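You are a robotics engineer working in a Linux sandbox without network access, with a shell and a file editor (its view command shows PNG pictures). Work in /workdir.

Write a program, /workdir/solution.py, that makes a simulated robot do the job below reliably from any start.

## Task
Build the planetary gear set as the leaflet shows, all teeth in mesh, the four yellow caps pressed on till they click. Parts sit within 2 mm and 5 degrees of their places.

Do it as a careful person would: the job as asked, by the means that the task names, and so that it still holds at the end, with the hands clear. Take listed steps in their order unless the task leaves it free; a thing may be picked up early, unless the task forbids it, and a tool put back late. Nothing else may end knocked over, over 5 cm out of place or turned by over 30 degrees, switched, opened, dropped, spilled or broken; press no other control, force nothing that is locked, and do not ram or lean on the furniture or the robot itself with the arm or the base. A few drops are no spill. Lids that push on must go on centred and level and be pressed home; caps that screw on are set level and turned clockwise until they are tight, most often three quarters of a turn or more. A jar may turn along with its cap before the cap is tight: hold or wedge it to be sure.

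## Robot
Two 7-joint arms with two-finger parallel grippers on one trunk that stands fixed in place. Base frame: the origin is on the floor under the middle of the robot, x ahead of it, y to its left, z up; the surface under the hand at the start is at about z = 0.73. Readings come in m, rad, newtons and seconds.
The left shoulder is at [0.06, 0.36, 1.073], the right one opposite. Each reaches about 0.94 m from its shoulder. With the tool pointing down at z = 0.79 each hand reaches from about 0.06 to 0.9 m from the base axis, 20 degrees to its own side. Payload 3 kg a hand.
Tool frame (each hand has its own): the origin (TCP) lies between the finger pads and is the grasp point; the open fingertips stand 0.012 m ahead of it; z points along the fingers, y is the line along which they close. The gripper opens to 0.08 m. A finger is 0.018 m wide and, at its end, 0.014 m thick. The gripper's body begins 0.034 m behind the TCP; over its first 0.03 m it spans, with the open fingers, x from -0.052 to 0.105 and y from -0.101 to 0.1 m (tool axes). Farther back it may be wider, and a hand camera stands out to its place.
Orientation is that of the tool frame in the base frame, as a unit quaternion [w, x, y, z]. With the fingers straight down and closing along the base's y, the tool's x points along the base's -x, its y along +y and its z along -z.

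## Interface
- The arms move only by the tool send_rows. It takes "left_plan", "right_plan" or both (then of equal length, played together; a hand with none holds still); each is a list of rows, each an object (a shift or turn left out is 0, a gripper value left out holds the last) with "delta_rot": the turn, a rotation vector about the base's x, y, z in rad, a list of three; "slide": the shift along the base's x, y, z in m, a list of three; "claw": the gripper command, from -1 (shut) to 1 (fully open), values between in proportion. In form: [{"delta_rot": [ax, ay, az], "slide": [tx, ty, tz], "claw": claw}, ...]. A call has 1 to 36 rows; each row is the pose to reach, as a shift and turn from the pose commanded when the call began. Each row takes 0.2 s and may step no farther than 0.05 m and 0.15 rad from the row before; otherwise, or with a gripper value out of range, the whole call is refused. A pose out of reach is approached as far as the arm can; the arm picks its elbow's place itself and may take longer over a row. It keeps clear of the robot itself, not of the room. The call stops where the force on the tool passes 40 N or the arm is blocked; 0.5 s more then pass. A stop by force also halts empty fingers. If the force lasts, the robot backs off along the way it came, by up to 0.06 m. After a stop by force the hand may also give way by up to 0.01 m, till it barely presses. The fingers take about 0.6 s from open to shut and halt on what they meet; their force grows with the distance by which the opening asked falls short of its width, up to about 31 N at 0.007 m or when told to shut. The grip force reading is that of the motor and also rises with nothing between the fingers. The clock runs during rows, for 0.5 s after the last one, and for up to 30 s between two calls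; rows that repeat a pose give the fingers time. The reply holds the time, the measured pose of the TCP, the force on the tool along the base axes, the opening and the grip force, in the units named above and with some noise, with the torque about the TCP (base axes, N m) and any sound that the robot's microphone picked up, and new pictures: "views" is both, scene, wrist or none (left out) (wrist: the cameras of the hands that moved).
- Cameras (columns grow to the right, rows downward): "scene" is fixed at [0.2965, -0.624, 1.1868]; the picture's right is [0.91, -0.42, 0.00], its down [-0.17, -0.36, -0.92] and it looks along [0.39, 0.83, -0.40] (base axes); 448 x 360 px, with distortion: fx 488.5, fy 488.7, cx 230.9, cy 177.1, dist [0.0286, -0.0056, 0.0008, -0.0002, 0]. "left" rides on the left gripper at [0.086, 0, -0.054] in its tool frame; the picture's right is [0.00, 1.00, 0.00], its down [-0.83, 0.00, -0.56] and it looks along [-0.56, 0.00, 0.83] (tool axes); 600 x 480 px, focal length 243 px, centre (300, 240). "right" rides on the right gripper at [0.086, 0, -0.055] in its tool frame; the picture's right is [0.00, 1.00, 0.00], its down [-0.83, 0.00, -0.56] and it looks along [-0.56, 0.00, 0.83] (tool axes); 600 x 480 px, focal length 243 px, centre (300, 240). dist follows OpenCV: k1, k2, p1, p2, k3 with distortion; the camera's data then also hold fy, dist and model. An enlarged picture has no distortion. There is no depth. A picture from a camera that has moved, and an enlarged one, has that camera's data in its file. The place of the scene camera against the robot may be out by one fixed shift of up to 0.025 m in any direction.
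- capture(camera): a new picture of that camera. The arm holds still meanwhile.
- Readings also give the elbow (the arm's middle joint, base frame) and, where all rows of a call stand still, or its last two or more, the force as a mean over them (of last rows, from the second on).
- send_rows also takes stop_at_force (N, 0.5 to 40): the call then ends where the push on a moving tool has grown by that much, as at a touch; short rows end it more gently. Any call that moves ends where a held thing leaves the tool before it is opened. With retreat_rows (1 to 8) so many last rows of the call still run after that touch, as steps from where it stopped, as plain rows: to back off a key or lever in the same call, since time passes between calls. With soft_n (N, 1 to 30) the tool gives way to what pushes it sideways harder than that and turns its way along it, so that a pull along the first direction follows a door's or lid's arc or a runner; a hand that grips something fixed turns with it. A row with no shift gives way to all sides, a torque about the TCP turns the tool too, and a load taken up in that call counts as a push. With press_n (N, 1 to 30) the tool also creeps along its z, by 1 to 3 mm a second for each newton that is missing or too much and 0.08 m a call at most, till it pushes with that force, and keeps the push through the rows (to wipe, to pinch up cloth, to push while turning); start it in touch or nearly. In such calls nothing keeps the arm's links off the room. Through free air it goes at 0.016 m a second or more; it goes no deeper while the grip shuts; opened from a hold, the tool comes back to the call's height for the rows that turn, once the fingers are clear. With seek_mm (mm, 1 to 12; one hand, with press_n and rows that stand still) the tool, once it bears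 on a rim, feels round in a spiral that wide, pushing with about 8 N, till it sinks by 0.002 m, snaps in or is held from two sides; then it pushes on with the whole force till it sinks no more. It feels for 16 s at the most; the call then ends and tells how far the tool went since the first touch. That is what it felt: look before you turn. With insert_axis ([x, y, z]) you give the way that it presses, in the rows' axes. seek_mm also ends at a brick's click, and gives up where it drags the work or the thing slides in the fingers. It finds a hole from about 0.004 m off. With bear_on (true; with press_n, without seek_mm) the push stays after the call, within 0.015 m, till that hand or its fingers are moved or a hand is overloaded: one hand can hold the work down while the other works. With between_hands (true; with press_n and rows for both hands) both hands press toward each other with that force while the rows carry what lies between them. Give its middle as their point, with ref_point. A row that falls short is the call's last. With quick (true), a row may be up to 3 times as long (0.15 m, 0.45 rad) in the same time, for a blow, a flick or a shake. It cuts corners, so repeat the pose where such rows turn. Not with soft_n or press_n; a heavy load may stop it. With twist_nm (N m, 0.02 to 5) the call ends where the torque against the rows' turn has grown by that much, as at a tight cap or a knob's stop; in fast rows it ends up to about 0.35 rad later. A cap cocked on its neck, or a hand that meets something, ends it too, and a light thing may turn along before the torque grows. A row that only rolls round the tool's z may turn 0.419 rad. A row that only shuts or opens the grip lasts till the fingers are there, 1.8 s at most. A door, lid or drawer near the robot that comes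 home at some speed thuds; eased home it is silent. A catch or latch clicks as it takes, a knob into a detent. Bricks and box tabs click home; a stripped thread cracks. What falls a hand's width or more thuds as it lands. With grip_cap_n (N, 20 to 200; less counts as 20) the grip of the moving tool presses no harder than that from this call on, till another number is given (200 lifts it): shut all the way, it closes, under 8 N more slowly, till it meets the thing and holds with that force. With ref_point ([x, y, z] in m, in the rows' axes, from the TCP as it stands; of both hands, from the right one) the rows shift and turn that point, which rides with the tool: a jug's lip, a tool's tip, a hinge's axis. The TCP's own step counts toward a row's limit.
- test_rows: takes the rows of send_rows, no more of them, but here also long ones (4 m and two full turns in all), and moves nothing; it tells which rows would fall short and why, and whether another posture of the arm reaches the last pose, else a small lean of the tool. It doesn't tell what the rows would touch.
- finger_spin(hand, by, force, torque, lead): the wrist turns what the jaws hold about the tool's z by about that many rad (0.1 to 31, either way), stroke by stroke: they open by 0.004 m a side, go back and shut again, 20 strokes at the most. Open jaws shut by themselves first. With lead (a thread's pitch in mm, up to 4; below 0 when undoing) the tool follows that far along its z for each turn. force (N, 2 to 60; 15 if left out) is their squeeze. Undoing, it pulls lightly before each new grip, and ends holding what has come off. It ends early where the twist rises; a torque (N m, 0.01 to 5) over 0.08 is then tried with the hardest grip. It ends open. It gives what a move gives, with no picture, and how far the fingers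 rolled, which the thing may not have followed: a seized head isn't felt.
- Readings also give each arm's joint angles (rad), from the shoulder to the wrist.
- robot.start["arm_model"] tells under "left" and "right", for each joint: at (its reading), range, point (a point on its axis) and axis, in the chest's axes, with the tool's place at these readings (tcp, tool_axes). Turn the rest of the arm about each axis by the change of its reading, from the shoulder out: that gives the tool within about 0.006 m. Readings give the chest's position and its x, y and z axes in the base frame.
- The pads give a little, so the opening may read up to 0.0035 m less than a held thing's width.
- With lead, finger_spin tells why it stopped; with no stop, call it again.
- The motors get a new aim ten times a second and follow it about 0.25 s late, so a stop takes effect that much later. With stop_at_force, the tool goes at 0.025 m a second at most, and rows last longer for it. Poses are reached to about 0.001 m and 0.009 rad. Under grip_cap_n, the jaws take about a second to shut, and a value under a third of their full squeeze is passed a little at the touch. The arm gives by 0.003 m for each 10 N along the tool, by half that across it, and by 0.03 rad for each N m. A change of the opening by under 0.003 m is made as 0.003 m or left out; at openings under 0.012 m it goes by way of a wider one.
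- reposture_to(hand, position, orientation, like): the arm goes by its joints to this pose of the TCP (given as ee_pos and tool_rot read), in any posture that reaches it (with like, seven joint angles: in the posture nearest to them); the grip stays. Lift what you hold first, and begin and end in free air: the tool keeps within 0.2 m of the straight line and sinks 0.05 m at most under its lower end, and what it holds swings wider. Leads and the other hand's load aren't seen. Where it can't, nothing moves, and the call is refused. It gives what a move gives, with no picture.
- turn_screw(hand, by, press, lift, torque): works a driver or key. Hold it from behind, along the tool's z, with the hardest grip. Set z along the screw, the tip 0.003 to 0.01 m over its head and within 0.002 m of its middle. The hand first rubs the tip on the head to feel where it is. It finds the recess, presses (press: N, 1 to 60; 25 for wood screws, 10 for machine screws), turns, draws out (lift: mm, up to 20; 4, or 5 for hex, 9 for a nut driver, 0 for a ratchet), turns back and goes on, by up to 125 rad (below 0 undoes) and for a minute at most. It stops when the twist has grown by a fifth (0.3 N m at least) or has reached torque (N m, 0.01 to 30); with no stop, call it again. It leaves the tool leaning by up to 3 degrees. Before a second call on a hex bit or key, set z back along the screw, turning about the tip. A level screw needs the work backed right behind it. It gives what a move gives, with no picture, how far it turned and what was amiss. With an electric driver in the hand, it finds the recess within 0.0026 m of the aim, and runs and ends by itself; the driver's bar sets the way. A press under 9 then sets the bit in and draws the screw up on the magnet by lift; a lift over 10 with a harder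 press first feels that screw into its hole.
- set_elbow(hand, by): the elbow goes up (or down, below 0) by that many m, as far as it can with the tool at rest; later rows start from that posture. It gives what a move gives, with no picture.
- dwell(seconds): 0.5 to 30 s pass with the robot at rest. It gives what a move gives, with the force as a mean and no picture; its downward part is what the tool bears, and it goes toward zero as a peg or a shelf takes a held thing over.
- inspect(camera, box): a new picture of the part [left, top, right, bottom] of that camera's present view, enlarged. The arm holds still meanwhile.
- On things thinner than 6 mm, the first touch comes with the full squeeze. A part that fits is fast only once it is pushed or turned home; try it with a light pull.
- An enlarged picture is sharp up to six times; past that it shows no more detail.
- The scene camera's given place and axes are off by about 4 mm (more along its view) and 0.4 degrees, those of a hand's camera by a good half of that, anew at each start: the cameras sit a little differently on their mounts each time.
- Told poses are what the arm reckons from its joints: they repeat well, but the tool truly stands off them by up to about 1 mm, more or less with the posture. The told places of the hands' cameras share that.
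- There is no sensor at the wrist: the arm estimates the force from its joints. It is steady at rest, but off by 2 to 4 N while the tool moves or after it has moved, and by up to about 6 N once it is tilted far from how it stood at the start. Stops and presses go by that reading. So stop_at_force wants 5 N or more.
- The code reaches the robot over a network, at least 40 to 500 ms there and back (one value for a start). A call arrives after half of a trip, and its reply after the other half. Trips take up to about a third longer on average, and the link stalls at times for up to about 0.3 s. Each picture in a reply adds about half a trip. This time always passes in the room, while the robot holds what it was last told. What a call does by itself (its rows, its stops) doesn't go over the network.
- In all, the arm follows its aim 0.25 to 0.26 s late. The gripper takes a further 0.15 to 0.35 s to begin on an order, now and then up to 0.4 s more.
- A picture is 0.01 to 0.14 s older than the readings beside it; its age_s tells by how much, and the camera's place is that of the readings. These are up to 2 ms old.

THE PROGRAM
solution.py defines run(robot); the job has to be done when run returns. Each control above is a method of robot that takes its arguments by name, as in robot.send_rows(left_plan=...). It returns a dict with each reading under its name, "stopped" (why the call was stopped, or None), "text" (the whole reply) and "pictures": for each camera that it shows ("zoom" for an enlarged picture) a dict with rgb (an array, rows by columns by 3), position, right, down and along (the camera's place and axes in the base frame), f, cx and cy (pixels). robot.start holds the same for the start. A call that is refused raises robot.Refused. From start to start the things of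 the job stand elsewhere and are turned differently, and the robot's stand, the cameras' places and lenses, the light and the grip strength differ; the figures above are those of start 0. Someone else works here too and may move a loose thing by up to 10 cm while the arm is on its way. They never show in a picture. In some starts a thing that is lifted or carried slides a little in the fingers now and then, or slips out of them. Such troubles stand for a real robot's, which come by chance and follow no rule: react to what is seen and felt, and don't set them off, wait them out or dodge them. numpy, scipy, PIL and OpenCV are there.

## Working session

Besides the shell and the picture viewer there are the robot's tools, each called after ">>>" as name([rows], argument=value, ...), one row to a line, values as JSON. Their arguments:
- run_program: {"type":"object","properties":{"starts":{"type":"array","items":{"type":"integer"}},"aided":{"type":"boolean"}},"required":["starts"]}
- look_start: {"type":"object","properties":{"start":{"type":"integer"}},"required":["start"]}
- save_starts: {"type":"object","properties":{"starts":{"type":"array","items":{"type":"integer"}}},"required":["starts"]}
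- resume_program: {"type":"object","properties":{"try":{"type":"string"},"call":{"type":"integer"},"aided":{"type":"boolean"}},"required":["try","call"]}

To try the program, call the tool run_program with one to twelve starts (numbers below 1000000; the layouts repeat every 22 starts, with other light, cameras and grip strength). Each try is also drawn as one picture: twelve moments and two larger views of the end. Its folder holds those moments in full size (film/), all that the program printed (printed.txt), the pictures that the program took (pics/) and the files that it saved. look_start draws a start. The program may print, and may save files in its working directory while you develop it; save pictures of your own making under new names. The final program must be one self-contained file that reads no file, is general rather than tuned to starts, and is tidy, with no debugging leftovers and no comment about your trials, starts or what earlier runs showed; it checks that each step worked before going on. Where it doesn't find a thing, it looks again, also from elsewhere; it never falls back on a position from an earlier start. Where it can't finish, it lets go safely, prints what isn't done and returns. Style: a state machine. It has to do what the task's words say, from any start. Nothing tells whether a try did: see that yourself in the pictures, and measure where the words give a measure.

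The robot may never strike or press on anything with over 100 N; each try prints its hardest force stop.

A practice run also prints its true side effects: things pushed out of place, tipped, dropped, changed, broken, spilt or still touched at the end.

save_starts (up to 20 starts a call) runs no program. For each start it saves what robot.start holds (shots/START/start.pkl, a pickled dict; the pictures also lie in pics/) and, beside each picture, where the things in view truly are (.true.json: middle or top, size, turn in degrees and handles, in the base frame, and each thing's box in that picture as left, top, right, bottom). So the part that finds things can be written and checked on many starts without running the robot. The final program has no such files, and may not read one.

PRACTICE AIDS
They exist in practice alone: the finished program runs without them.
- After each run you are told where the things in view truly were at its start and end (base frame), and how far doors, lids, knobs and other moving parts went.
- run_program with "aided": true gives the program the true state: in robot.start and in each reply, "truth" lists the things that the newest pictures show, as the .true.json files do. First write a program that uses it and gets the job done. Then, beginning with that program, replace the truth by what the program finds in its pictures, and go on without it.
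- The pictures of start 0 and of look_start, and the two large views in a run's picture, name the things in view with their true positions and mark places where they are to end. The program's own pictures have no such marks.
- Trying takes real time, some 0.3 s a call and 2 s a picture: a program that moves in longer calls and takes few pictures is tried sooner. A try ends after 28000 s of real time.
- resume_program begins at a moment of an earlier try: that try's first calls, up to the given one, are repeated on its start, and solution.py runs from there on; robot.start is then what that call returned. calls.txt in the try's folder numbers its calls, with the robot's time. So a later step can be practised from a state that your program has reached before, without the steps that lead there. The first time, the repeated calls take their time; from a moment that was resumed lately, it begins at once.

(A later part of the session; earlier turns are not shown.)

```bash
cd /workdir; sed -n 290,546p src/70_job.py; cat src/90_main.py; cat dev/devhead.py; cat dev/lib.py; cat build.py; cat dev/lg.sh
```

```text
        bench = self.bench
        if bench.next_seat() != (self.kind, self.pin):
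            (self.kind, self.pin), self.tries, self.doubts = bench.next_seat(), 0, 0
        if self.kind is None:
            return self.finish
        self.count_try()
        parts = [part for part in bench.loose if part.kind is self.kind]
        if not parts:
            return self.search
        parts.sort(key=lambda part: (part is not self.part, round(part.pose.tilt, 1)))
        for clutter in (True, False):
            for self.part in parts:
                plans = plans_for(self.part, bench.seat(self.kind, self.pin), bench.relief(self.part, clutter=clutter))
                self.grasp = self.go_to_first(
                    plans, bench.relief(), lambda plan: [plan.tool.shifted(30 * MM * way_in(plan.tool.R)), plan.tool])
                if self.grasp:
                    log_plan(self)  #dev
                    return self.take
        raise GiveUp('no hand can take the %s' % self.kind.name)

    def take(self):
        """Checks that the part is still there, closes the fingers on it and lifts it."""
        arm, part, kind, grasp = self.arm, self.part, self.kind, self.grasp
        arm.set_gap(grasp.gap)
        arm.clicked = False
        relief = self.bench.relief(part, clutter=False)
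        view = arm.look(part.middle, kind.size + 6 * MM)
        pose, matches = refine([view], kind, part.pose, 2 * MM, hidden_by(relief))
        seen = resting(Part(kind, pose), view, relief)
        shift = seen.middle - part.middle
        log_fit(view, kind, pose, matches, 'pregrasp shift %s' % (shift * 1e3))  #dev
        if quality(matches) > GOOD_FIT and np.linalg.norm(shift) < 4 * MM and abs(pose.axis @ part.pose.axis) > 0.99:
            part.pose, goal = seen.pose, grasp.tool.shifted(shift)
        elif self.doubts:
            goal = grasp.tool
        else:
            self.doubts, self.last_seen = 1, part.middle
            self.bench.loose.remove(part)
            return self.locate
        self.doubts, self.last_seen = 0, part.middle
        self.bench.loose.remove(part)
        arm.move(goal.shifted(way_in(goal.R) * 20 * MM), pace=0.01)
        reply = arm.move(goal, pace=3 * MM, stop_at_force=10)
        if reply['stopped'] and np.linalg.norm(arm.pose.p - goal.p) > 3 * MM:
            raise Trouble('the fingers met something on their way to the %s' % kind.name)
        arm.set_gap(0)
        if not -3.6 * MM < arm.gap - grasp.hold.width < 2 * MM:
            raise Trouble('the fingers did not close on the %s as planned' % kind.name)
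        self.hold_at(arm.pose.inv() @ part.pose)
        arm.rise(np.clip(15 * MM - relief.over(arm.pose(arm.load), 8 * MM).min(), 20 * MM, 60 * MM))
        self.check_grip()
        if not self.fit_held(arm.look(kind.middle(arm.pose @ self.held), kind.size + 6 * MM)):
            return self.set_down
        return self.carry if grasp.direct else self.set_down

    def set_down(self):
        """Puts the held part on the bare table, as upright as the hand can, for a better grasp."""
        arm, relief = self.arm, self.bench.relief()
        options = parking_options(arm.side, self.kind, self.held, self.grasp.hold.widest, self.bench.free_spot(), relief)
        option = self.go_to_first(options, relief, lambda o: [o.tool.shifted(UP * (o.rise + 15 * MM)), o.tool])
        if option is None:
            raise GiveUp('there is no room to put the %s down' % self.kind.name)
        self.check_grip()
        self.fit_held(arm.look(self.kind.middle(arm.pose @ self.held), self.kind.size + 6 * MM))
        above = (arm.pose @ self.held)(self.kind.outline)[:, 2].min() - TABLE
        log('   park tilt %.0f rise %.1f above %.1f' % (deg((arm.pose @ self.held).tilt), option.rise * 1e3, above * 1e3))  #dev
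        arm.move(arm.pose.shifted(-UP * (above - option.rise)), pace=2 * MM, stop_at_force=10)
        self.let_go(option.gap)
        arm.rise(0.04)
        return self.locate

    def carry(self):
        """Brings the held part over its seat."""
        arm, kind, relief = self.arm, self.kind, self.bench.relief()
        options = seating_options(arm.side, kind, self.held, self.grasp.hold.width, self.bench.seat(kind, self.pin), relief)
        lift = CARRIER.height + 5 * MM - kind.seat
        self.seating = self.go_to_first(options, relief, lambda o: [o.tool.shifted(UP * lift), o.tool])
        return self.line_up if self.seating else self.set_down

    def seated_tool(self):
        """The tool's pose when the held part is on its seat: as planned, but turned a little for teeth or holes."""
        seat = self.bench.seat(self.kind, self.pin)
        spin = rotvec(seat.R.T @ self.seating.tool.R @ self.held.R)[2]
        if self.kind.period:
            spin -= np.clip(wrap(spin, self.kind.period), -rad(7), rad(7))
        return seat @ Pose(R=turn(UP * spin)) @ self.held.inv()

    def hovering_tool(self):
        return self.seated_tool().shifted(UP * (self.kind.entry + 4 * MM - self.kind.seat))

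    def above_seat(self):
        """How far the highest point of the held part's foot is over its seat."""
        part = self.arm.pose @ self.held
        return part.p[2] + np.sin(part.tilt) * self.kind.radius - self.bench.seat(self.kind, self.pin).p[2]

    def look_at_work(self):
        """A picture of the held part and of what lies under it."""
        middle = self.kind.middle(self.arm.pose @ self.held)
        return self.arm.look(middle - UP * 15 * MM, max(self.kind.size + 10 * MM, 45 * MM))

    def line_up(self):
        """Sees part and carrier in one picture, and trims the hand till the part hangs true over its pin."""
        arm, kind = self.arm, self.kind
        for _ in range(4):
            self.check_grip()
            view = self.look_at_work()
            if not self.fit_held(view):
                return self.set_down
            if not self.fit_carrier(view, Part(kind, arm.pose @ self.held)):
                return self.refind_carrier
            goal = self.hovering_tool()
            if goal.axis @ self.seating.tool.axis < np.cos(rad(8)):
                self.count_try()
                return self.carry
            off, askew = arm.pose(self.held.p) - goal(self.held.p), np.linalg.norm(rotvec(goal.R @ arm.pose.R.T))
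            log('   off', off * 1e3, 'askew %.1f' % deg(askew), 'phase %.0f' % (360 * wrap((goal @ self.held).yaw - self.bench.seat(kind, self.pin).yaw, kind.period or 1) / (kind.period or 1)))  #dev
            if np.linalg.norm(off[:2]) < 0.6 * MM and abs(off[2]) < 2 * MM and askew < rad(1.2):
                break
            arm.move(Pose([*goal.p[:2], max(goal.p[2], arm.pose.p[2] - MM)], goal.R), goal, pace=6 * MM)
        return self.insert

    def insert(self):
        """Lowers the part onto its seat. It lets go once the part is there, or well on its pin to slide home."""
        arm, kind, rise = self.arm, self.kind, self.seating.rise
        seated, hovering = self.seated_tool(), self.hovering_tool()
        arm.move(seated.shifted(UP * (2 * MM if kind is CAP else rise)), pace=2.5 * MM, stop_at_force=10)
        self.bench.mesh /= 10
        self.check_grip()
        log('   above seat %.1f' % (self.above_seat() * 1e3), ((arm.pose @ self.held).p - self.bench.seat(kind, self.pin).p) * 1e3)  #dev
        if kind is PLANET and rise + 2 * MM < self.above_seat() < PLANET.height + 3 * MM:
            turns = [arm.pose.turned(UP * kind.period * share, seated(self.held.p)) for share in (0.25, -0.25, 0)]
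            arm.move(*turns, pace=3 * MM, press_n=6, insert_axis=[0, 0, -1])
            log('   above seat %.1f' % (self.above_seat() * 1e3))  #dev
        if kind in (RING, PLATE):
            self.fit_held(self.look_at_work())
            log('   above seat %.1f' % (self.above_seat() * 1e3))  #dev
        if self.above_seat() > (rise + 5 * MM if kind in (PLANET, RING, PLATE) else kind.entry - kind.seat - 2 * MM):
            arm.move(Pose([*arm.pose.p[:2], hovering.p[2]], arm.pose.R), pace=4 * MM)
            self.count_try()
            return self.line_up if self.tries % 4 else self.set_down
        if kind is CAP:
            arm.move(seated.shifted(-UP * 9 * MM), pace=MM, stop_at_force=26)
        self.let_go(self.seating.gap)
        arm.move(arm.pose.shifted(UP * 8 * MM), arm.pose.shifted(UP * (CARRIER.height + 25 * MM - kind.seat)), pace=8 * MM)
        return self.check

    def check(self):
        """Looks whether the part sits on its seat."""
        arm, kind, bench = self.arm, self.kind, self.bench
        eyes = []
        for look in range(2):
            seat = bench.seat(kind, self.pin)
            if look and not self.go_and_face(kind.middle(seat), 0.14, arm.side, pitches=(0, 10, 20), angles=(38,), avoid=eyes):
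                break
            view = arm.look(kind.middle(seat), max(kind.size + 10 * MM, 45 * MM))
            eyes.append(view.camera.p)
            self.fit_carrier(view, Part(kind, seat))
            height = self.height_over_seat(view, kind, self.pin)
            if height is not None and height < 1.2 * MM and (kind is not CAP or arm.clicked):
                bench.seats.append((kind, self.pin))
                print('The %s is in place.' % kind.name)
                return self.choose
        if height is not None and kind is CAP:
            return self.press
        self.last_seen = kind.middle(seat) + UP * (height or 0)
        return self.locate

    def press(self):
        """Presses the cap home with the shut fingertips."""
        arm, bench = self.arm, self.bench
        self.count_try()
        held = Pose([0, 0, 12 * MM + CAP.height], DOWN)
        relief = bench.relief()
        options = seating_options(arm.side, CAP, held, 0, bench.seat(CAP, self.pin), relief)
        arm.set_gap(0)
        option = self.go_to_first(options, relief, lambda o: [o.tool.shifted(UP * 12 * MM), o.tool])
        if option:
            reply = arm.move(option.tool.shifted(-UP * 12 * MM), pace=MM, stop_at_force=32)
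            arm.clicked |= bool(reply['stopped']) and arm.pose.p[2] < option.tool.p[2] + MM
            arm.rise(0.04)
        return self.check

    def locate(self):
        """Finds out how the part lies, where it was last seen."""
        self.part = self.examine(self.last_seen, [self.kind], 20 * MM, (0, 8 * MM) if self.kind.size > 30 * MM else (0,))
        if self.part is None or any(np.linalg.norm(self.part.middle - other.middle) < 6 * MM
                                    for other in self.bench.parts()[1:] if other.kind is self.kind):
            self.doubts = 0
            return self.search
        self.bench.add_loose(self.part)
        return self.choose

    def search(self):
        """Looks for a missing part: round where it was last seen, then all over the table."""
        bench = self.bench
        near = [] if self.last_seen is None else [np.array([*self.last_seen[:2], TABLE])]
        for points in (near, self.tiles([0.6, 0.82]), self.tiles([0.42, 0.7, 0.9])):
            views = self.wide_views(points)
            if views:
                self.take_stock(views)
                bench.map_clutter(views)
            if self.kind not in bench.missing():
                break
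        if not any(part.kind is self.kind for part in bench.loose):
            raise GiveUp('a %s is missing' % self.kind.name)
        return self.choose

    def refind_carrier(self):
        self.count_try()
        self.arm.rise(0.04)
        if self.go_and_face(self.bench.carrier.pose.p, 0.3, self.arm.side):
            self.find_carrier([self.arm.look_wide()])
        return self.carry

    def recover(self):
        """Gets the hand clear after trouble, and goes on from what is then found."""
        arm, kind = self.arm, self.kind
        if kind is None:
            self.tries += 1
            if self.tries > 3:
                raise GiveUp('the bench could not be looked over')
            arm.rise(0.03)
            self.go_to_rest()
            self.bench = Bench()
            return self.look_around
        self.count_try()
        if self.held is not None and arm.gap > self.grasp.hold.width / 2:
            arm.rise(0.03)
            return self.set_down
        if self.held is not None:
            fallen = kind.middle(arm.pose @ self.held)
            self.last_seen = np.array([*fallen[:2], self.bench.ground[cell_of(fallen)] + kind.height / 2])
            self.hold_at(None)
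            if np.linalg.norm((fallen - self.bench.seat(kind, self.pin).p)[:2]) < 6 * MM:
                arm.rise(0.04)
                return self.check
        elif self.grasp:
            arm.set_gap(max(self.grasp.gap, arm.gap + 4 * MM))
        arm.rise(0.04, way_in(arm.pose.R))
        return self.locate if kind in self.bench.missing() and self.last_seen is not None else self.choose

    def finish(self):
        self.go_to_rest()
        print('The gear set is built.')

    def stop_safely(self):
        """Puts down what is held and takes the hand out of the way."""
        arm = self.arm
        with contextlib.suppress(GiveUp, Trouble):
            if self.held is not None:
                self.set_down()
        if self.held is not None:
            arm.move(arm.pose.shifted(-UP * 0.15), pace=4 * MM, stop_at_force=10)
            self.let_go(arm.gap + 10 * MM)
        arm.rise(0.05)
        with contextlib.suppress(Trouble):
            self.go_to_rest()
def run(robot):
    robot = dev_robot(robot)  #dev
    job = Job(robot)
    try:
        job.run(dev_start(job) or job.look_around)  #dev
        return  #dev
        job.run(job.look_around)
    except (GiveUp, robot.Refused) as reason:
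        seats = [kind for kind, _ in job.bench.seats]
        undone = ['%d x %s' % (kind.count - seats.count(kind), kind.name)
                  for kind in LEAFLET_ORDER if seats.count(kind) < kind.count]
        print('Not finished: %s. Not in place: %s.' % (reason, ', '.join(undone)))
        job.stop_safely()
    finally: dev_end()  #dev
import pickle, time, os, builtins
np.set_printoptions(precision=2, suppress=True, linewidth=220)
LOGF = open('log.txt', 'w'); VIEWS = []; T0 = time.time(); DEV = {'n': 0, 't': 0}
def log(*a): builtins.print(*a, file=LOGF, flush=True)
def print(*a):
    log('PRINT', *a)
    if not str(a[0]).endswith('is in place.'): builtins.print(*[str(x)[:110] for x in a])
class dev_robot:
    def __init__(s, r): s.r = r; s.start = r.start; s.Refused = r.Refused; DEV['robot'] = s
    def __getattr__(s, k):
        def f(**a):
            DEV['n'] += 1; r = getattr(s.r, k)(**a); DEV['t'] = r.get('time_s', DEV['t']); return r
        return f
def log_move(arm, goal, st, opt):
    h = arm.side
    extra = [l[:150] for l in st['text'].split('\n') if not any(l.startswith(x) for x in ('time_s', 'left_', 'right_', 'stops so far', 'chest', 'left joints', 'right joints', 'stopped'))]
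    log(' #%d %s t%.0f' % (DEV['n'], h[0], st['time_s']), 'p', (arm.pose.p * 1e3).round(1), 'e', ((arm.pose.p - goal.p) * 1e3).round(1), '%.1f' % deg(np.linalg.norm(rotvec(arm.pose.R @ goal.R.T))), 'F', st[h + '_ft_force'], 'gap %.1f' % (arm.gap * 1e3), 'el %.0f/%.0f j %s' % (arm.elbow_swing() * 1e3, arm.elbow[1] * 1e3, ','.join('%.1f' % x for x in st[h + '_joint angles'][:3])), ','.join(opt), 'STOP ' + st['stopped'][11:100] if st['stopped'] else '', extra or '')
def log_view(arm, v):
    v.index = len(VIEWS)
    VIEWS.append(dict(call=DEV['n'], side=arm.side, f=v.f, centre=v.centre, told=(v.told.p, v.told.R), corr=(arm.correction.p, arm.correction.R), tc=arm.table_chroma, tool=(arm.pose.p, arm.pose.R), gap=arm.gap, fits=[]))
def log_fit(v, kind, pose, ms, tag):
    log('   v%d' % v.index, kind.name, 'q %.2f n %d' % (quality(ms), sum(len(m.weight) for m in ms)), 'at', (kind.middle(pose) * 1e3).round(1), 'tilt %.1f' % deg(pose.tilt), tag)
    VIEWS[v.index]['fits'].append(dict(kind=kind.name, pose=(pose.p, pose.R), tag=tag, q=quality(ms), pixels=ms[0].pixels.astype(np.float32), weight=ms[0].weight.astype(np.float16)))
def log_state(job, state):
    log('==', state.__name__, job.kind and job.kind.name, job.pin, 'call', DEV['n'], 't', DEV['t'], 'rt %.0f' % (time.time() - T0))
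    if state.__name__ in ('choose', 'locate', 'search'):
        b = job.bench; P = lambda p: (p.p, p.R)
        pickle.dump(dict(carrier=P(b.carrier.pose), seats=[(k.name, p) for k, p in b.seats], loose=[(p.kind.name, P(p.pose)) for p in b.loose], posts=b.posts, mesh=b.mesh, clutter=np.packbits(b.clutter), side=job.arm.side, state=state.__name__, last_seen=job.last_seen,
                         arms={s: dict(pose=P(a.pose), gap=a.gap, mount=P(a.mount), corr=P(a.correction), tc=a.table_chroma, f=a.f) for s, a in job.arms.items()}), __import__('gzip').open('state%04d.pkl.gz' % DEV['n'], 'wb'))
        dev_end()
def log_bench(b):
    np.savez_compressed('bench.npz', ground=b.ground, top=b.top, bare=b.bare)
    log('stock', [(p.kind.name[:5], (p.middle * 1e3).round().astype(int).tolist(), round(deg(p.pose.tilt))) for p in b.loose], 'missing', [k.name for k in b.missing()])
def log_plan(job):
    g = job.grasp
    log('   plan', g.side, 'cost %.1f' % g.cost, 'direct', g.direct, 'tilt %.0f' % deg(job.part.pose.tilt), 'pitch %.0f' % deg(g.hold.pitch), 'held', g.hold.pose.p * 1e3, 'lean %.0f roll %.0f twist %.0f gap %.1f' % (-deg(np.arcsin(g.tool.R[2, 0])), deg(np.arcsin(g.tool.R[2, 1])), deg(wrist_turn(g.side, g.tool.p, g.tool.R)), g.gap * 1e3))
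def dev_end(): pickle.dump(VIEWS, open('views.pkl', 'wb'))
def dev_start(job): return None


import os; os.environ['OPENBLAS_NUM_THREADS']='1'; os.environ['OMP_NUM_THREADS']='1'
import sys,pickle,glob,time
sys.path.insert(0,'/workdir/dev')
for _f in sorted(glob.glob('/workdir/src/[0-8]*.py')): exec(compile(open(_f).read(),_f,'exec'))
cv2.setNumThreads(1)
from mont import mont
from data import load
np.set_printoptions(precision=2,suppress=True,linewidth=200)
def mkview(pic,corr=Pose()):
    M=np.array([pic['right'],pic['down'],pic['along']]).T; u,_,vt=np.linalg.svd(M)
    return View(pic['rgb'],pic['f'],(pic['cx']-.5,pic['cy']-.5),Pose(pic['position'],u@vt),corr)
def overlay(v,shape,pose,hidden=None,fine=True,z=1):
    m=Matches(v,shape,pose,1.5,hidden,fine); im=cv2.resize(v.rgb,None,fx=z,fy=z,interpolation=cv2.INTER_CUBIC)
    for p,w in zip(m.pixels,m.weight):
        cv2.circle(im,tuple(np.round(((p+.5)*z-.5)*8).astype(int)),8,(0,255,0) if w>0.25 else (255,0,255),-1,cv2.LINE_AA,3)
    return im
KN=dict(thrust=THRUST,sun=SUN,bush=BUSH,planet=PLANET,ring=RING,plate=PLATE,cap=CAP,bearing=BEARING,carrier=CARRIER)
TN={'thrust ring':THRUST,'sun gear':SUN,'flanged bush':BUSH,'planet gear':PLANET,'ring gear':RING,'carrier plate':PLATE,'retaining cap':CAP,'pilot bearing':BEARING,'planet carrier':CARRIER}
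KINDS=LEAFLET_ORDER
RUNS=[r.split('/')[-1] for r in sorted(glob.glob('/workdir/runs/00[56]*'))]

import gzip,json
from PIL import Image
class Run:
    def __init__(s,name):
        s.dir='/workdir/runs/'+name; s.V=pickle.load(open(s.dir+'/views.pkl','rb')); s.files=sorted(glob.glob(s.dir+'/pics/*_zoom.png'),key=lambda f:int(f.split('/')[-1].split('_')[0]))
    def view(s,i):
        m=s.V[i]; v=View(np.array(Image.open(s.files[i]).convert('RGB')),m['f'],m['centre'],Pose(*m['told']),Pose(*m['corr']),m['tc']); v.tool=Pose(*m['tool']); v.gap=m['gap']; return v
    def hidden(s,i,*things): return hidden_by(*things)
    def drawn(s,i,which=None):
        im=s.view(i).rgb.copy()
        for k,f in enumerate(s.V[i]['fits']):
            if which is None or k in which:
                for p,w in zip(f['pixels'],f['weight']): cv2.circle(im,tuple(np.round(p*8).astype(int)),8,(0,255,0) if w>0.25 else (255,0,255),-1,cv2.LINE_AA,3)
        return im
    def fit(s,i,name):
        return [Pose(*f['pose']) for f in s.V[i]['fits'] if f['kind'].startswith(name)][-1]
    def bench(s,call):
        f=[f for f in sorted(glob.glob(s.dir+'/state*.gz')) if int(f[-11:-7])<=call][-1]; return bench_from(pickle.load(gzip.open(f)),np.load(s.dir+'/bench.npz'))
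BYNAME={k.name:k for k in LEAFLET_ORDER}
def bench_from(S,Z):
    B=Bench(); B.ground,B.top,B.bare=Z['ground'],Z['top'],Z['bare']; B.carrier=Part(CARRIER,Pose(*S['carrier'])); B.seats=[(BYNAME[k],p) for k,p in S['seats']]
    B.loose=[Part(BYNAME[k],Pose(*p)) for k,p in S['loose']]; B.posts=S['posts']; B.mesh=S.get('mesh',0j); B.clutter=np.unpackbits(S['clutter'])[:CELLS[0]*CELLS[1]].reshape(CELLS)>0; return B
import glob,sys,re
final='final' in sys.argv
parts=[]
for f in sorted(glob.glob('/workdir/src/*.py')):
    if f.endswith('90_main.py') and not final: parts.append(open('/workdir/dev/devhead.py').read())
    s=open(f).read()
    if final: s=''.join(l for l in s.splitlines(True) if not l.rstrip().endswith('#dev'))
    parts.append(s.rstrip('\n')+'\n\n\n')
open('/workdir/solution.py','w').write(''.join(parts).rstrip('\n')+'\n')
compile(open('/workdir/solution.py').read(),'solution.py','exec')
#!/bin/bash
# usage: lg.sh run pattern after [width]
grep -m1 -A$3 -e "$2" /workdir/runs/$1/log.txt | sed -e 's/ F \[[^]]*\]//' -e 's/ el [-0-9/]* j [-0-9.,]*//' -e 's/  */ /g' | cut -c1-${4:-150}
```

View /workdir/start0/pics/000_scene.png

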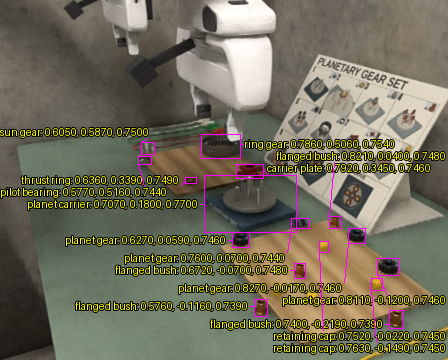

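```bash
cd /workdir; ls runs | tail -20; for s in 0 4 5 6 13 7; do echo "--- $s"; dev/lg.sh 011_start$s '== choose ring' 26 190 | grep -v '^ *mesh'; done 2>&1 | head -150
```

```text
006_start14
006_start17
006_start18
006_start4
006_start6
007_start0
008_start0
008_start16
008_start4
008_start5
009_start0
010_start0
011_start0
011_start1
011_start10
011_start13
011_start4
011_start5
011_start6
011_start7
--- 0
== choose ring gear None call 484 t 725.0 rt 813
 #486 l t729 p [792.4 345.7 789. ] e [0.9 0.8 0.5] 0.1 gap 12.3 
 plan left cost 0.7 direct True tilt 0 pitch 0 held [ 0. 0. 19.4] lean -0 roll 0 twist -37 gap 40.0
== take carrier plate None call 486 t 728.9 rt 816
 #487 l t730 p [792.3 345.3 788.5] e [-0.1 -0.4 -0.5] 0.0 gap 40.5 
 v143 carrier plate q 0.60 n 410 at [791.2 344.1 746.6] tilt 0.2 pregrasp shift [-0.32 -0.93 -0.03]
 #489 l t731 p [791.9 343.9 778.7] e [ 0.7 -0.1 0.2] 0.1 gap 40.5 
 #490 l t733 p [790.8 344.2 758.3] e [-0.4 0.2 -0.2] 0.1 gap 40.5 stop_at_force 
 #491 l t735 p [790.8 344.2 758.6] e [0. 0. 0.3] 0.1 gap 33.2 
 #492 l t736 p [790.9 344.2 778.3] e [ 0.1 0. -0.3] 0.1 gap 33.2 
 v144 carrier plate q 0.56 n 301 at [790.7 343.3 766. ] tilt 0.2 held moved [-0.3 -0.76 0.09] 0.2
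== carry carrier plate None call 493 t 736.0 rt 824
 #495 l t739 p [707.7 179.7 835.9] e [0.6 0.2 0.9] 0.4 gap 33.2 
== line_up carrier plate None call 495 t 738.9 rt 827
 v145 carrier plate q 0.51 n 302 at [706.9 179.2 823.4] tilt 0.4 held moved [-0.19 0.14 0.15] 0.2
 v145 carrier q 0.54 n 180 at [706.1 179.5 770.1] tilt 0.0 carrier moved [-1.1 0.96 -0.52] 0.30
 off [ 0.77 -0.25 14.8 ] askew 0.6 phase -0
 #497 l t741 p [706.5 179.9 820.6] e [ 0.4 -0.4 0.2] 0.5 gap 33.2 
 v146 carrier plate q 0.50 n 302 at [706.1 179. 808.5] tilt 0.1 held moved [-0.02 0.11 0.06] 0.2
 v146 carrier q 0.58 n 178 at [706.3 179.6 770.2] tilt 0.0 carrier moved [0.16 0.1 0.1 ] -0.29
 off [-0.19 -0.63 -0.17] askew 0.1 phase -0
 #499 l t742 p [707. 180.9 821.4] e [0.6 0.6 1. ] 0.1 gap 33.2 
 v147 carrier plate q 0.50 n 303 at [706.3 179.9 809.3] tilt 0.1 held moved [-0.02 0.04 0.03] 0.0
 v147 carrier q 0.57 n 175 at [706.1 179.5 770.2] tilt 0.0 carrier moved [-0.17 -0.12 0.05] 0.01
 off [0.22 0.42 0.58] askew 0.2 phase -0
== insert carrier plate None call 500 t 742.0 rt 834
 #501 l t745 p [707. 179.9 800. ] e [ 0.8 -0.3 0.6] 0.2 gap 33.2 stop_at_force 
--- 4
== choose ring gear None call 468 t 654.9 rt 750
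 #470 l t660 p [740.5 472.2 789.9] e [ 0.4 -0.1 1.5] 0.4 gap 12.2 
 plan left cost 0.7 direct True tilt 0 pitch 0 held [ 0. 0. 19.4] lean 0 roll 0 twist 29 gap 40.0
== take carrier plate None call 470 t 660.1 rt 754
 #471 l t661 p [739.9 472.2 789. ] e [-0.6 0. -0.9] 0.5 gap 40.3 
 v131 carrier plate q 0.69 n 406 at [739.8 473.1 746.5] tilt 0.1 pregrasp shift [-0.34 0.68 0.03]
 #473 l t662 p [739.8 472.8 779.1] e [ 0.1 -0.2 0.7] 0.3 gap 40.3 
 #474 l t664 p [740. 473.6 757.8] e [ 0.3 0.6 -0.6] 0.1 gap 40.3 stop_at_force 
 #475 l t666 p [740. 473.4 757.9] e [ 0. -0.2 0.1] 0.1 gap 33.0 
 #476 l t667 p [739.1 473.4 778.5] e [-0.9 0. 0.6] 0.0 gap 33.0 
 v132 carrier plate q 0.66 n 295 at [739. 473. 766.7] tilt 0.1 held moved [0.17 0.38 0.16] 0.1
== carry carrier plate None call 477 t 667.0 rt 762
 #479 l t672 p [726. 78.4 833.8] e [0. 0.3 0.2] 0.2 gap 33.0 
== line_up carrier plate None call 479 t 671.8 rt 767
 v133 carrier plate q 0.59 n 295 at [726.3 79.1 822.4] tilt 0.3 held moved [ 0.02 0.02 -0.03] 0.2
 v133 carrier q 0.57 n 174 at [725.5 79.1 770.4] tilt 0.0 carrier moved [-0.38 0.46 0.54] 0.11
 off [ 0.81 0.04 13.42] askew 0.3 phase 0
 #481 l t673 p [725.3 77.9 820.9] e [-0.2 -0.7 0.7] 0.5 gap 33.0 
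 v134 carrier plate q 0.58 n 294 at [725.4 78.6 808.9] tilt 0.3 held moved [-0.06 0.07 0.06] 0.2
 v134 carrier q 0.60 n 164 at [725.4 78.9 770. ] tilt 0.0 carrier moved [-0.1 -0.24 -0.39] 0.09
 off [-0.01 -0.24 0.4 ] askew 0.5 phase -0
== insert carrier plate None call 482 t 673.4 rt 771
 #483 l t676 p [725.1 77.7 800. ] e [-0.4 -0.6 1.3] 0.2 gap 33.0 stop_at_force 
 above seat 1.4 [-0.44 -0.65 1.28]
 v135 carrier plate q 0.39 n 294 at [725.2 78.7 788.3] tilt 0.1 held moved [0.13 0.03 0.01] 0.2
 above seat 0.8
 #485 l t678 p [725. 77.8 798.6] e [-0.2 -0.3 -0.8] 0.1 gap 38.1 
--- 5
== choose ring gear None call 473 t 594.1 rt 738
 #475 l t599 p [760.9 87.3 785.7] e [ 0.6 -0.4 0.3] 0.2 gap 12.7 
 plan left cost 1.5 direct True tilt 11 pitch 0 held [ 0. 0. 19.4] lean 6 roll 9 twist 58 gap 40.0
== take carrier plate None call 475 t 599.1 rt 743
 #476 l t600 p [760.9 87.7 784.9] e [ 0. 0.4 -0.8] 0.1 gap 39.7 
 v128 carrier plate q 0.65 n 407 at [758.1 92.8 744.3] tilt 10.6 pregrasp shift [ 0.48 -0.62 0.33]
 #478 l t601 p [759.5 88.5 775.3] e [-0.4 0.3 -0.5] 0.2 gap 39.7 
 #479 l t603 p [757.6 90.6 756.1] e [-0.5 0. 0.1] 0.2 gap 39.7 stop_at_force 
 #480 l t604 p [757.6 90.5 756. ] e [ 0. -0.1 -0.1] 0.0 gap 33.2 
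 #481 l t605 p [757.9 90.6 776.2] e [0.3 0.1 0.2] 0.1 gap 33.2 
 v129 carrier plate q 0.65 n 297 at [758.5 92.8 764.6] tilt 10.6 held moved [ 0.09 0.05 -0. ] 0.1
== carry carrier plate None call 482 t 605.4 rt 751
 #484 l t610 p [619.4 -14.2 835.3] e [-0.3 0. 0.6] 0.4 gap 33.2 
== line_up carrier plate None call 484 t 610.0 rt 757
 v130 carrier plate q 0.58 n 296 at [619.5 -14.3 823.3] tilt 0.4 held moved [-0.06 0.11 0.05] 0.2
 v130 carrier q 0.54 n 171 at [619.8 -14.7 770. ] tilt 0.0 carrier moved [-0.14 -0.09 -0.36] -0.08
 off [-0.25 0.5 14.81] askew 0.7 phase 0
 #486 l t612 p [619.9 -14.6 820.4] e [ 0.3 -0.2 0.1] 0.2 gap 33.2 
 v131 carrier plate q 0.59 n 296 at [620.1 -15.1 808.6] tilt 0.2 held moved [-0.01 -0.01 0. ] 0.1
 v131 carrier q 0.56 n 164 at [620. -14.9 770.1] tilt 0.0 carrier moved [ 0.2 -0.21 0.1 ] 0.03
 off [ 0.05 -0.23 -0.02] askew 0.3 phase 0
== insert carrier plate None call 487 t 611.5 rt 760
 #488 l t614 p [619.9 -14.7 799.9] e [ 0.1 -0.2 0.5] 0.2 gap 33.2 stop_at_force 
 above seat 0.5 [ 0.07 -0.17 0.46]
 v132 carrier plate q 0.41 n 294 at [620.2 -15. 788.1] tilt 0.3 held moved [ 0.12 -0.01 0.02] 0.4
 above seat 0.8
 #490 l t616 p [619.9 -14.7 798.6] e [-0. -0.1 -1.4] 0.1 gap 38.1 
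--- 6
== choose ring gear None call 409 t 629.3 rt 735
 #411 l t634 p [790.5 280.8 801.4] e [ 0.3 -1.6 0. ] 0.4 gap 12.7 
 plan left cost 0.3 direct True tilt 1 pitch 0 held [ 0. 50.07 31.75] lean -1 roll -0 twist 4 gap 12.5
== take ring gear None call 411 t 633.5 rt 739
 #412 l t634 p [790.5 281. 801.6] e [0. 0.2 0.2] 0.1 gap 12.7 
 v116 ring gear q 0.49 n 692 at [792.8 330.8 754.4] tilt 0.9 pregrasp shift [ 1.11 -1.5 -0.07]
 #414 l t636 p [791. 282.1 791. ] e [-0.3 1.2 -0.3] 0.2 gap 12.7 
 #415 l t638 p [791.5 280.3 771.4] e [ 0.2 -0.5 0.1] 0.2 gap 12.7 stop_at_force 
 #416 l t640 p [791.4 280.6 771.4] e [-0.1 0.3 0. ] 0.2 gap 4.6 
 #417 l t641 p [791.2 279.7 791.4] e [-0.2 -0.9 0. ] 0.2 gap 4.6 
 v117 ring gear q 0.61 n 563 at [793.7 326.7 773. ] tilt 1.2 held moved [ 0.93 -4.05 -0.86] 1.9
== carry ring gear None call 418 t 641.1 rt 750
 #420 l t645 p [689.4 96.2 846.5] e [ 0.5 -0.1 -0.3] 0.0 gap 4.6 
== line_up ring gear None call 420 t 645.4 rt 755
 v118 ring gear q 0.57 n 551 at [720.6 132.4 829.8] tilt 0.1 held moved [-0.07 0. -0.22] 0.1
 v118 carrier q 0.61 n 334 at [719.4 132.9 770.2] tilt 0.0 carrier moved [-0.08 0.78 0.38] -0.15
 off [ 1.19 -0.56 17.65] askew 1.2 phase -0
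 #422 l t648 p [689.1 96. 829.4] e [-0.5 -0.4 0.1] 0.2 gap 4.6 
 v119 ring gear q 0.57 n 551 at [719.5 132.5 812.3] tilt 0.1 held moved [-0.01 -0.05 0. ] 0.1
 v119 carrier q 0.56 n 394 at [719.4 132.7 770.1] tilt 0.0 carrier moved [-0.01 -0.28 -0.19] 0.11
 off [ 0.04 -0.14 0.42] askew 0.2 phase -0
== insert ring gear None call 423 t 647.5 rt 760
 #424 l t652 p [688.6 96.4 794.3] e [-0.9 0.2 0.2] 0.2 gap 4.6 stop_at_force 
 above seat 0.5 [-0.87 0.27 0.33]
 v120 ring gear q 0.51 n 551 at [719.1 132.6 777.2] tilt 0.0 held moved [ 0.13 0.01 -0.08] 0.1
--- 13
== choose ring gear None call 378 t 560.6 rt 631
 #380 l t565 p [788.9 171.5 787.4] e [-0.2 -0.3 -0.7] 0.4 gap 12.4 
 plan left cost 0.8 direct True tilt 0 pitch 0 held [ 0. 0. 19.4] lean -0 roll 0 twist -32 gap 40.0
== take carrier plate None call 380 t 564.8 rt 635
 #381 l t566 p [789.1 171.7 787.5] e [0.2 0.2 0.1] 0.1 gap 39.6 
 v110 carrier plate q 0.68 n 409 at [789.1 171.5 746.1] tilt 0.1 pregrasp shift [-0.07 -0.48 -0.08]
 #383 l t567 p [788.6 171. 778.5] e [-0.4 -0.4 0.5] 0.2 gap 39.6 
 #384 l t570 p [789.4 171.7 757.7] e [ 0.3 0.3 -0.3] 0.2 gap 39.6 stop_at_force 
 #385 l t571 p [789.2 171.5 757.5] e [-0.2 -0.2 -0.2] 0.5 gap 33.2 
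 #386 l t572 p [789.3 171.5 778. ] e [0.1 0. 0.5] 0.1 gap 33.2 
 v111 carrier plate q 0.64 n 293 at [789.6 171.6 766.8] tilt 0.1 held moved [ 0.32 -0.1 0.15] 0.1
== carry carrier plate None call 387 t 572.1 rt 645
 #389 l t576 p [744.4 -26.4 833.5] e [ 0.2 0.2 -0.5] 0.5 gap 33.2 
== line_up carrier plate None call 389 t 575.9 rt 649
 v112 carrier plate q 0.59 n 292 at [744.5 -26.6 822.8] tilt 0.4 held moved [-0.23 0.09 0.13] 0.4
 v112 carrier q 0.60 n 171 at [744.4 -26.6 770.1] tilt 0.0 carrier moved [ 0.03 0.14 -0.14] 0.08
 off [ 0.02 -0.08 14.11] askew 0.4 phase 0
 #391 l t578 p [744.4 -26.9 819.5] e [ 0.1 -0.3 -0.3] 0.4 gap 33.2 
 v113 carrier plate q 0.57 n 292 at [744.4 -26.6 808. ] tilt 0.4 held moved [-0.03 0.14 0.08] 0.3
 v113 carrier q 0.56 n 168 at [744.3 -26.7 769.6] tilt 0.0 carrier moved [-0.12 -0.14 -0.56] -0.04
 off [ 0.12 0.12 -0.08] askew 0.5 phase 0
== insert carrier plate None call 392 t 577.7 rt 654
 #393 l t581 p [744.7 -26.7 798.9] e [0.4 0.1 0.8] 0.2 gap 33.2 stop_at_force 
 above seat 0.9 [0.51 0.09 0.76]
 v114 carrier plate q 0.36 n 294 at [744.7 -26.5 788. ] tilt 0.4 held moved [ 0.11 -0.05 -0.01] 0.3
 above seat 1.2
 #395 l t583 p [744.7 -26.7 799. ] e [ 0.1 -0.2 -0.1] 0.1 gap 38.4 
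--- 7
```

```bash
cd /workdir; for s in 0 4 5 13 7; do echo "--- $s"; grep -A22 -m1 '== take ring' runs/011_start$s/log.txt | grep -v mesh | sed -e 's/ el [-0-9/]* j [-0-9.,]*//' -e 's/  */ /g' | cut -c1-170 | head -$([ $s = 7 ] && echo 22 || echo 9); grep -B1 -m1 '== take ring' runs/011_start$s/log.txt | head -1; done; grep -h 'finger_force' runs/011_start7/printed.txt | head -3; ls runs/011_start7 | head -30; sed -n 1,5p runs/011_start7/calls.txt
```

```text
--- 0
== take ring gear None call 465 t 700.7 rt 768
 #466 l t702 p [796.5 457. 800.3] e [-0.5 0.4 -0.7] 0.2 F [1.1, -0.1, -1.4] gap 12.1 
 v136 ring gear q 0.50 n 689 at [787.9 505.4 754.2] tilt 0.2 pregrasp shift [ 1.23 -0.75 0.57]
 #468 l t703 p [797.4 456.3 791.1] e [-0.4 0.1 0.4] 0.3 F [0.0, -1.0, 0.2] gap 12.1 
 #469 l t705 p [798.8 455.9 771. ] e [ 1. -0.4 0.3] 0.4 F [0.8, 0.1, 0.0] gap 12.1 stop_at_force 
 #470 l t706 p [798.6 456.3 770.5] e [-0.2 0.4 -0.5] 0.5 F [0.7, 0.7, 0.5] gap 4.4 
 #471 l t708 p [797.5 456.3 790.4] e [-1.1 0. -0.1] 0.2 F [0.8, 0.7, -4.9] gap 4.4 
 v137 ring gear q 0.46 n 562 at [788.7 504.5 774.6] tilt 0.3 held moved [ 1.56 -0.95 0.54] 0.6
== carry ring gear None call 472 t 707.7 rt 777
   plan left cost 0.3 direct True tilt 0 pitch 0 held [ 0.   50.07 31.75] lean -0 roll 0 twist 4 gap 12.5
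--- 4
== take ring gear None call 447 t 630.3 rt 707
 #448 l t632 p [592.6 457.7 801. ] e [ 0.3 -0.1 0. ] 0.0 F [-0.3, 0.6, -1.3] gap 12.8 
 v123 ring gear q 0.59 n 694 at [605.5 411.3 754.2] tilt 0.1 pregrasp shift [-0.59 1.25 0.38]
 #450 l t633 p [591.7 460. 791.2] e [-0.6 0.3 0.3] 0.3 F [-3.0, -0.6, -1.7] gap 12.8 
 #451 l t635 p [593.3 459.4 770.9] e [ 0.9 -0.2 -0. ] 0.4 F [-1.8, -0.9, -2.8] gap 12.8 stop_at_force 
 #452 l t636 p [593.4 459.4 771.1] e [0.1 0. 0.2] 0.2 F [-1.5, -0.6, -1.9] gap 4.2 
 #453 l t637 p [593.1 459.7 791. ] e [-0.3 0.3 -0.1] 0.2 F [-0.8, -1.5, -7.1] gap 4.2 
 v124 ring gear q 0.58 n 549 at [607.7 412.3 773.7] tilt 0.8 held moved [2.76 0.96 0.09] 0.7
== carry ring gear None call 454 t 637.2 rt 716
   plan left cost 0.4 direct True tilt 0 pitch 0 held [  0.   -50.07  31.75] lean -0 roll -0 twist 5 gap 12.5
--- 5
== take ring gear None call 454 t 572.7 rt 702
 #455 l t574 p [701.5 401. 800.4] e [-0.8 0.1 -1. ] 0.4 F [-0.5, 0.0, 2.0] gap 12.7 
 v121 ring gear q 0.57 n 695 at [700.9 349.6 753.9] tilt 0.1 pregrasp shift [ 0.23 -0.53 0.06]
 #457 l t575 p [702.1 400.4 791.3] e [0.4 0.6 0.7] 0.3 F [-0.3, -1.0, 1.0] gap 12.7 
 #458 l t577 p [701.7 399.7 770.5] e [ 0. -0.1 -0.1] 0.5 F [-0.7, 0.1, 1.3] gap 12.7 stop_at_force 
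 #459 l t578 p [701.7 399.8 770.5] e [0. 0.1 0. ] 0.1 F [-1.6, 0.3, 1.2] gap 4.7 
 #460 l t579 p [701.2 399.2 789.4] e [-0.5 -0.6 -1.1] 0.3 F [-0.7, -0.9, -1.9] gap 4.7 
 v122 ring gear q 0.54 n 575 at [700.5 349.2 772.8] tilt 1.0 held moved [ 0.15 0.84 -0.11] 1.0
== carry ring gear None call 461 t 579.0 rt 710
   plan left cost 0.3 direct True tilt 0 pitch 0 held [  0.   -50.07  31.75] lean 0 roll -0 twist -4 gap 12.5
--- 13
== take ring gear None call 359 t 535.3 rt 583
 #360 l t537 p [583.6 245.6 799.8] e [-0.3 0.2 -0.3] 0.1 F [-0.5, -0.8, -0.4] gap 12.4 
 v103 ring gear q 0.51 n 718 at [580.4 295.8 753. ] tilt 9.6 pregrasp shift [ 0.05 -0.01 0.63]
 #362 l t538 p [583.7 245.4 789.2] e [ 0.4 -0.3 -0.3] 0.3 F [-0.7, 0.0, -0.5] gap 12.4 
 #363 l t540 p [583. 245.6 770. ] e [-0.3 -0.1 0.5] 0.2 F [-0.4, -0.1, -0.6] gap 12.4 stop_at_force 
 #364 l t542 p [582.9 245.6 770. ] e [-0.1 0. 0. ] 0.1 F [-0.9, 0.4, -0.3] gap 4.4 
 #365 l t543 p [582.9 245.4 789.6] e [ 0. -0.2 -0.4] 0.3 F [-0.5, -0.8, -5.4] gap 4.4 
 v104 ring gear q 0.51 n 574 at [580.4 295. 772.6] tilt 10.1 held moved [ 0.17 -0.86 0.21] 0.7
== carry ring gear None call 366 t 543.2 rt 593
   plan left cost 0.4 direct True tilt 12 pitch 0 held [ 0.   50.07 31.75] lean 12 roll -0 twist 20 gap 12.5
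--- 7
== take ring gear None call 345 t 579.9 rt 617
 #346 l t581 p [745.2 357.7 801.5] e [ 0.3 -0.1 -0.4] 0.0 F [1.9, 0.9, 0.2] gap 12.1 
 v98 ring gear q 0.54 n 694 at [742.1 408.1 754. ] tilt 0.0 pregrasp shift [ 0.03 0.76 -0.08]
 #348 l t583 p [745.4 358.5 791.4] e [-0.2 0.1 0.2] 0.4 F [1.3, 0.3, 1.5] gap 12.1 
 #349 l t586 p [745.9 358.4 770.7] e [ 0.3 0.1 -0.5] 0.3 F [0.6, 1.0, 1.3] gap 12.1 stop_at_force 
 #350 l t587 p [746. 358.3 770.8] e [ 0.1 -0.1 0.1] 0.3 F [1.4, 1.2, 0.8] gap 4.7 
 #351 l t588 p [745.2 358.4 790.3] e [-0.8 0.1 -0.5] 0.5 F [1.7, 0.1, -4.3] gap 4.9 
 v99 ring gear q 0.53 n 588 at [741.4 407.2 772.9] tilt 2.1 held moved [-0.08 -1.06 -1.35] 2.0
== carry ring gear None call 352 t 588.4 rt 628
 #354 l t594 p [653.4 28.2 846.3] e [ 0.5 0.1 -0.4] 0.2 F [0.0, 0.2, -3.6] gap 5.9 
== line_up ring gear None call 354 t 593.5 rt 635
 v100 ring gear q 0.48 n 555 at [680.9 67.1 822.5] tilt 7.3 held moved [-0.33 -3.5 -7.03] 7.4
 v100 carrier q 0.59 n 342 at [679.6 68.6 770.2] tilt 0.0 carrier moved [-2.06 -0.46 -0.08] 0.22
 off [ 0.05 -2.8 10.53] askew 7.8 phase -0
 #356 l t597 p [648.1 29.7 830. ] e [0.1 1.2 0.6] 0.1 F [2.0, -0.1, -2.8] gap 7.0 
 v101 ring gear q 0.31 n 539 at [673.1 65. 808.2] tilt 12.7 held moved [-8.96 -5.79 -4.2 ] 12.6
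== set_down ring gear None call 357 t 596.6 rt 642
 #359 l t600 p [555.6 18.7 858.8] e [144.2 17.4 65.7] 6.9 F [2.3, 0.2, -0.8] gap 0.0 STOP row 5 (left hand): the held thing left the tool; the commanded pose is now the m
PRINT Trouble: stopped in row 5 (left hand): the held thing left the tool; the commanded pose is now the measured one
== recover ring gear None call 359 t 600.0 rt 649
 #360 l t602 p [553. 16. 898.2] e [ 0. 0.3 -0.4] 0.2 F [2.1, 1.7, -0.5] gap 0.0 
== locate ring gear None call 360 t 601.8 rt 651
   plan left cost 0.3 direct True tilt 0 pitch 0 held [ 0.   50.07 31.75] lean -0 roll -0 twist 4 gap 12.5
bench.npz
calls.txt
film
film.png
log.txt
pics
printed.txt
solution.py
state0145.pkl.gz
state0150.pkl.gz
state0153.pkl.gz
state0171.pkl.gz
state0187.pkl.gz
state0205.pkl.gz
state0224.pkl.gz
state0246.pkl.gz
state0264.pkl.gz
state0283.pkl.gz
state0301.pkl.gz
state0320.pkl.gz
state0341.pkl.gz
state0360.pkl.gz
state0363.pkl.gz
views.pkl
1 2.1 s send_rows
2 4.5 s send_rows
3 5.8 s send_rows
4 6.1 s inspect
5 8.1 s send_rows
```

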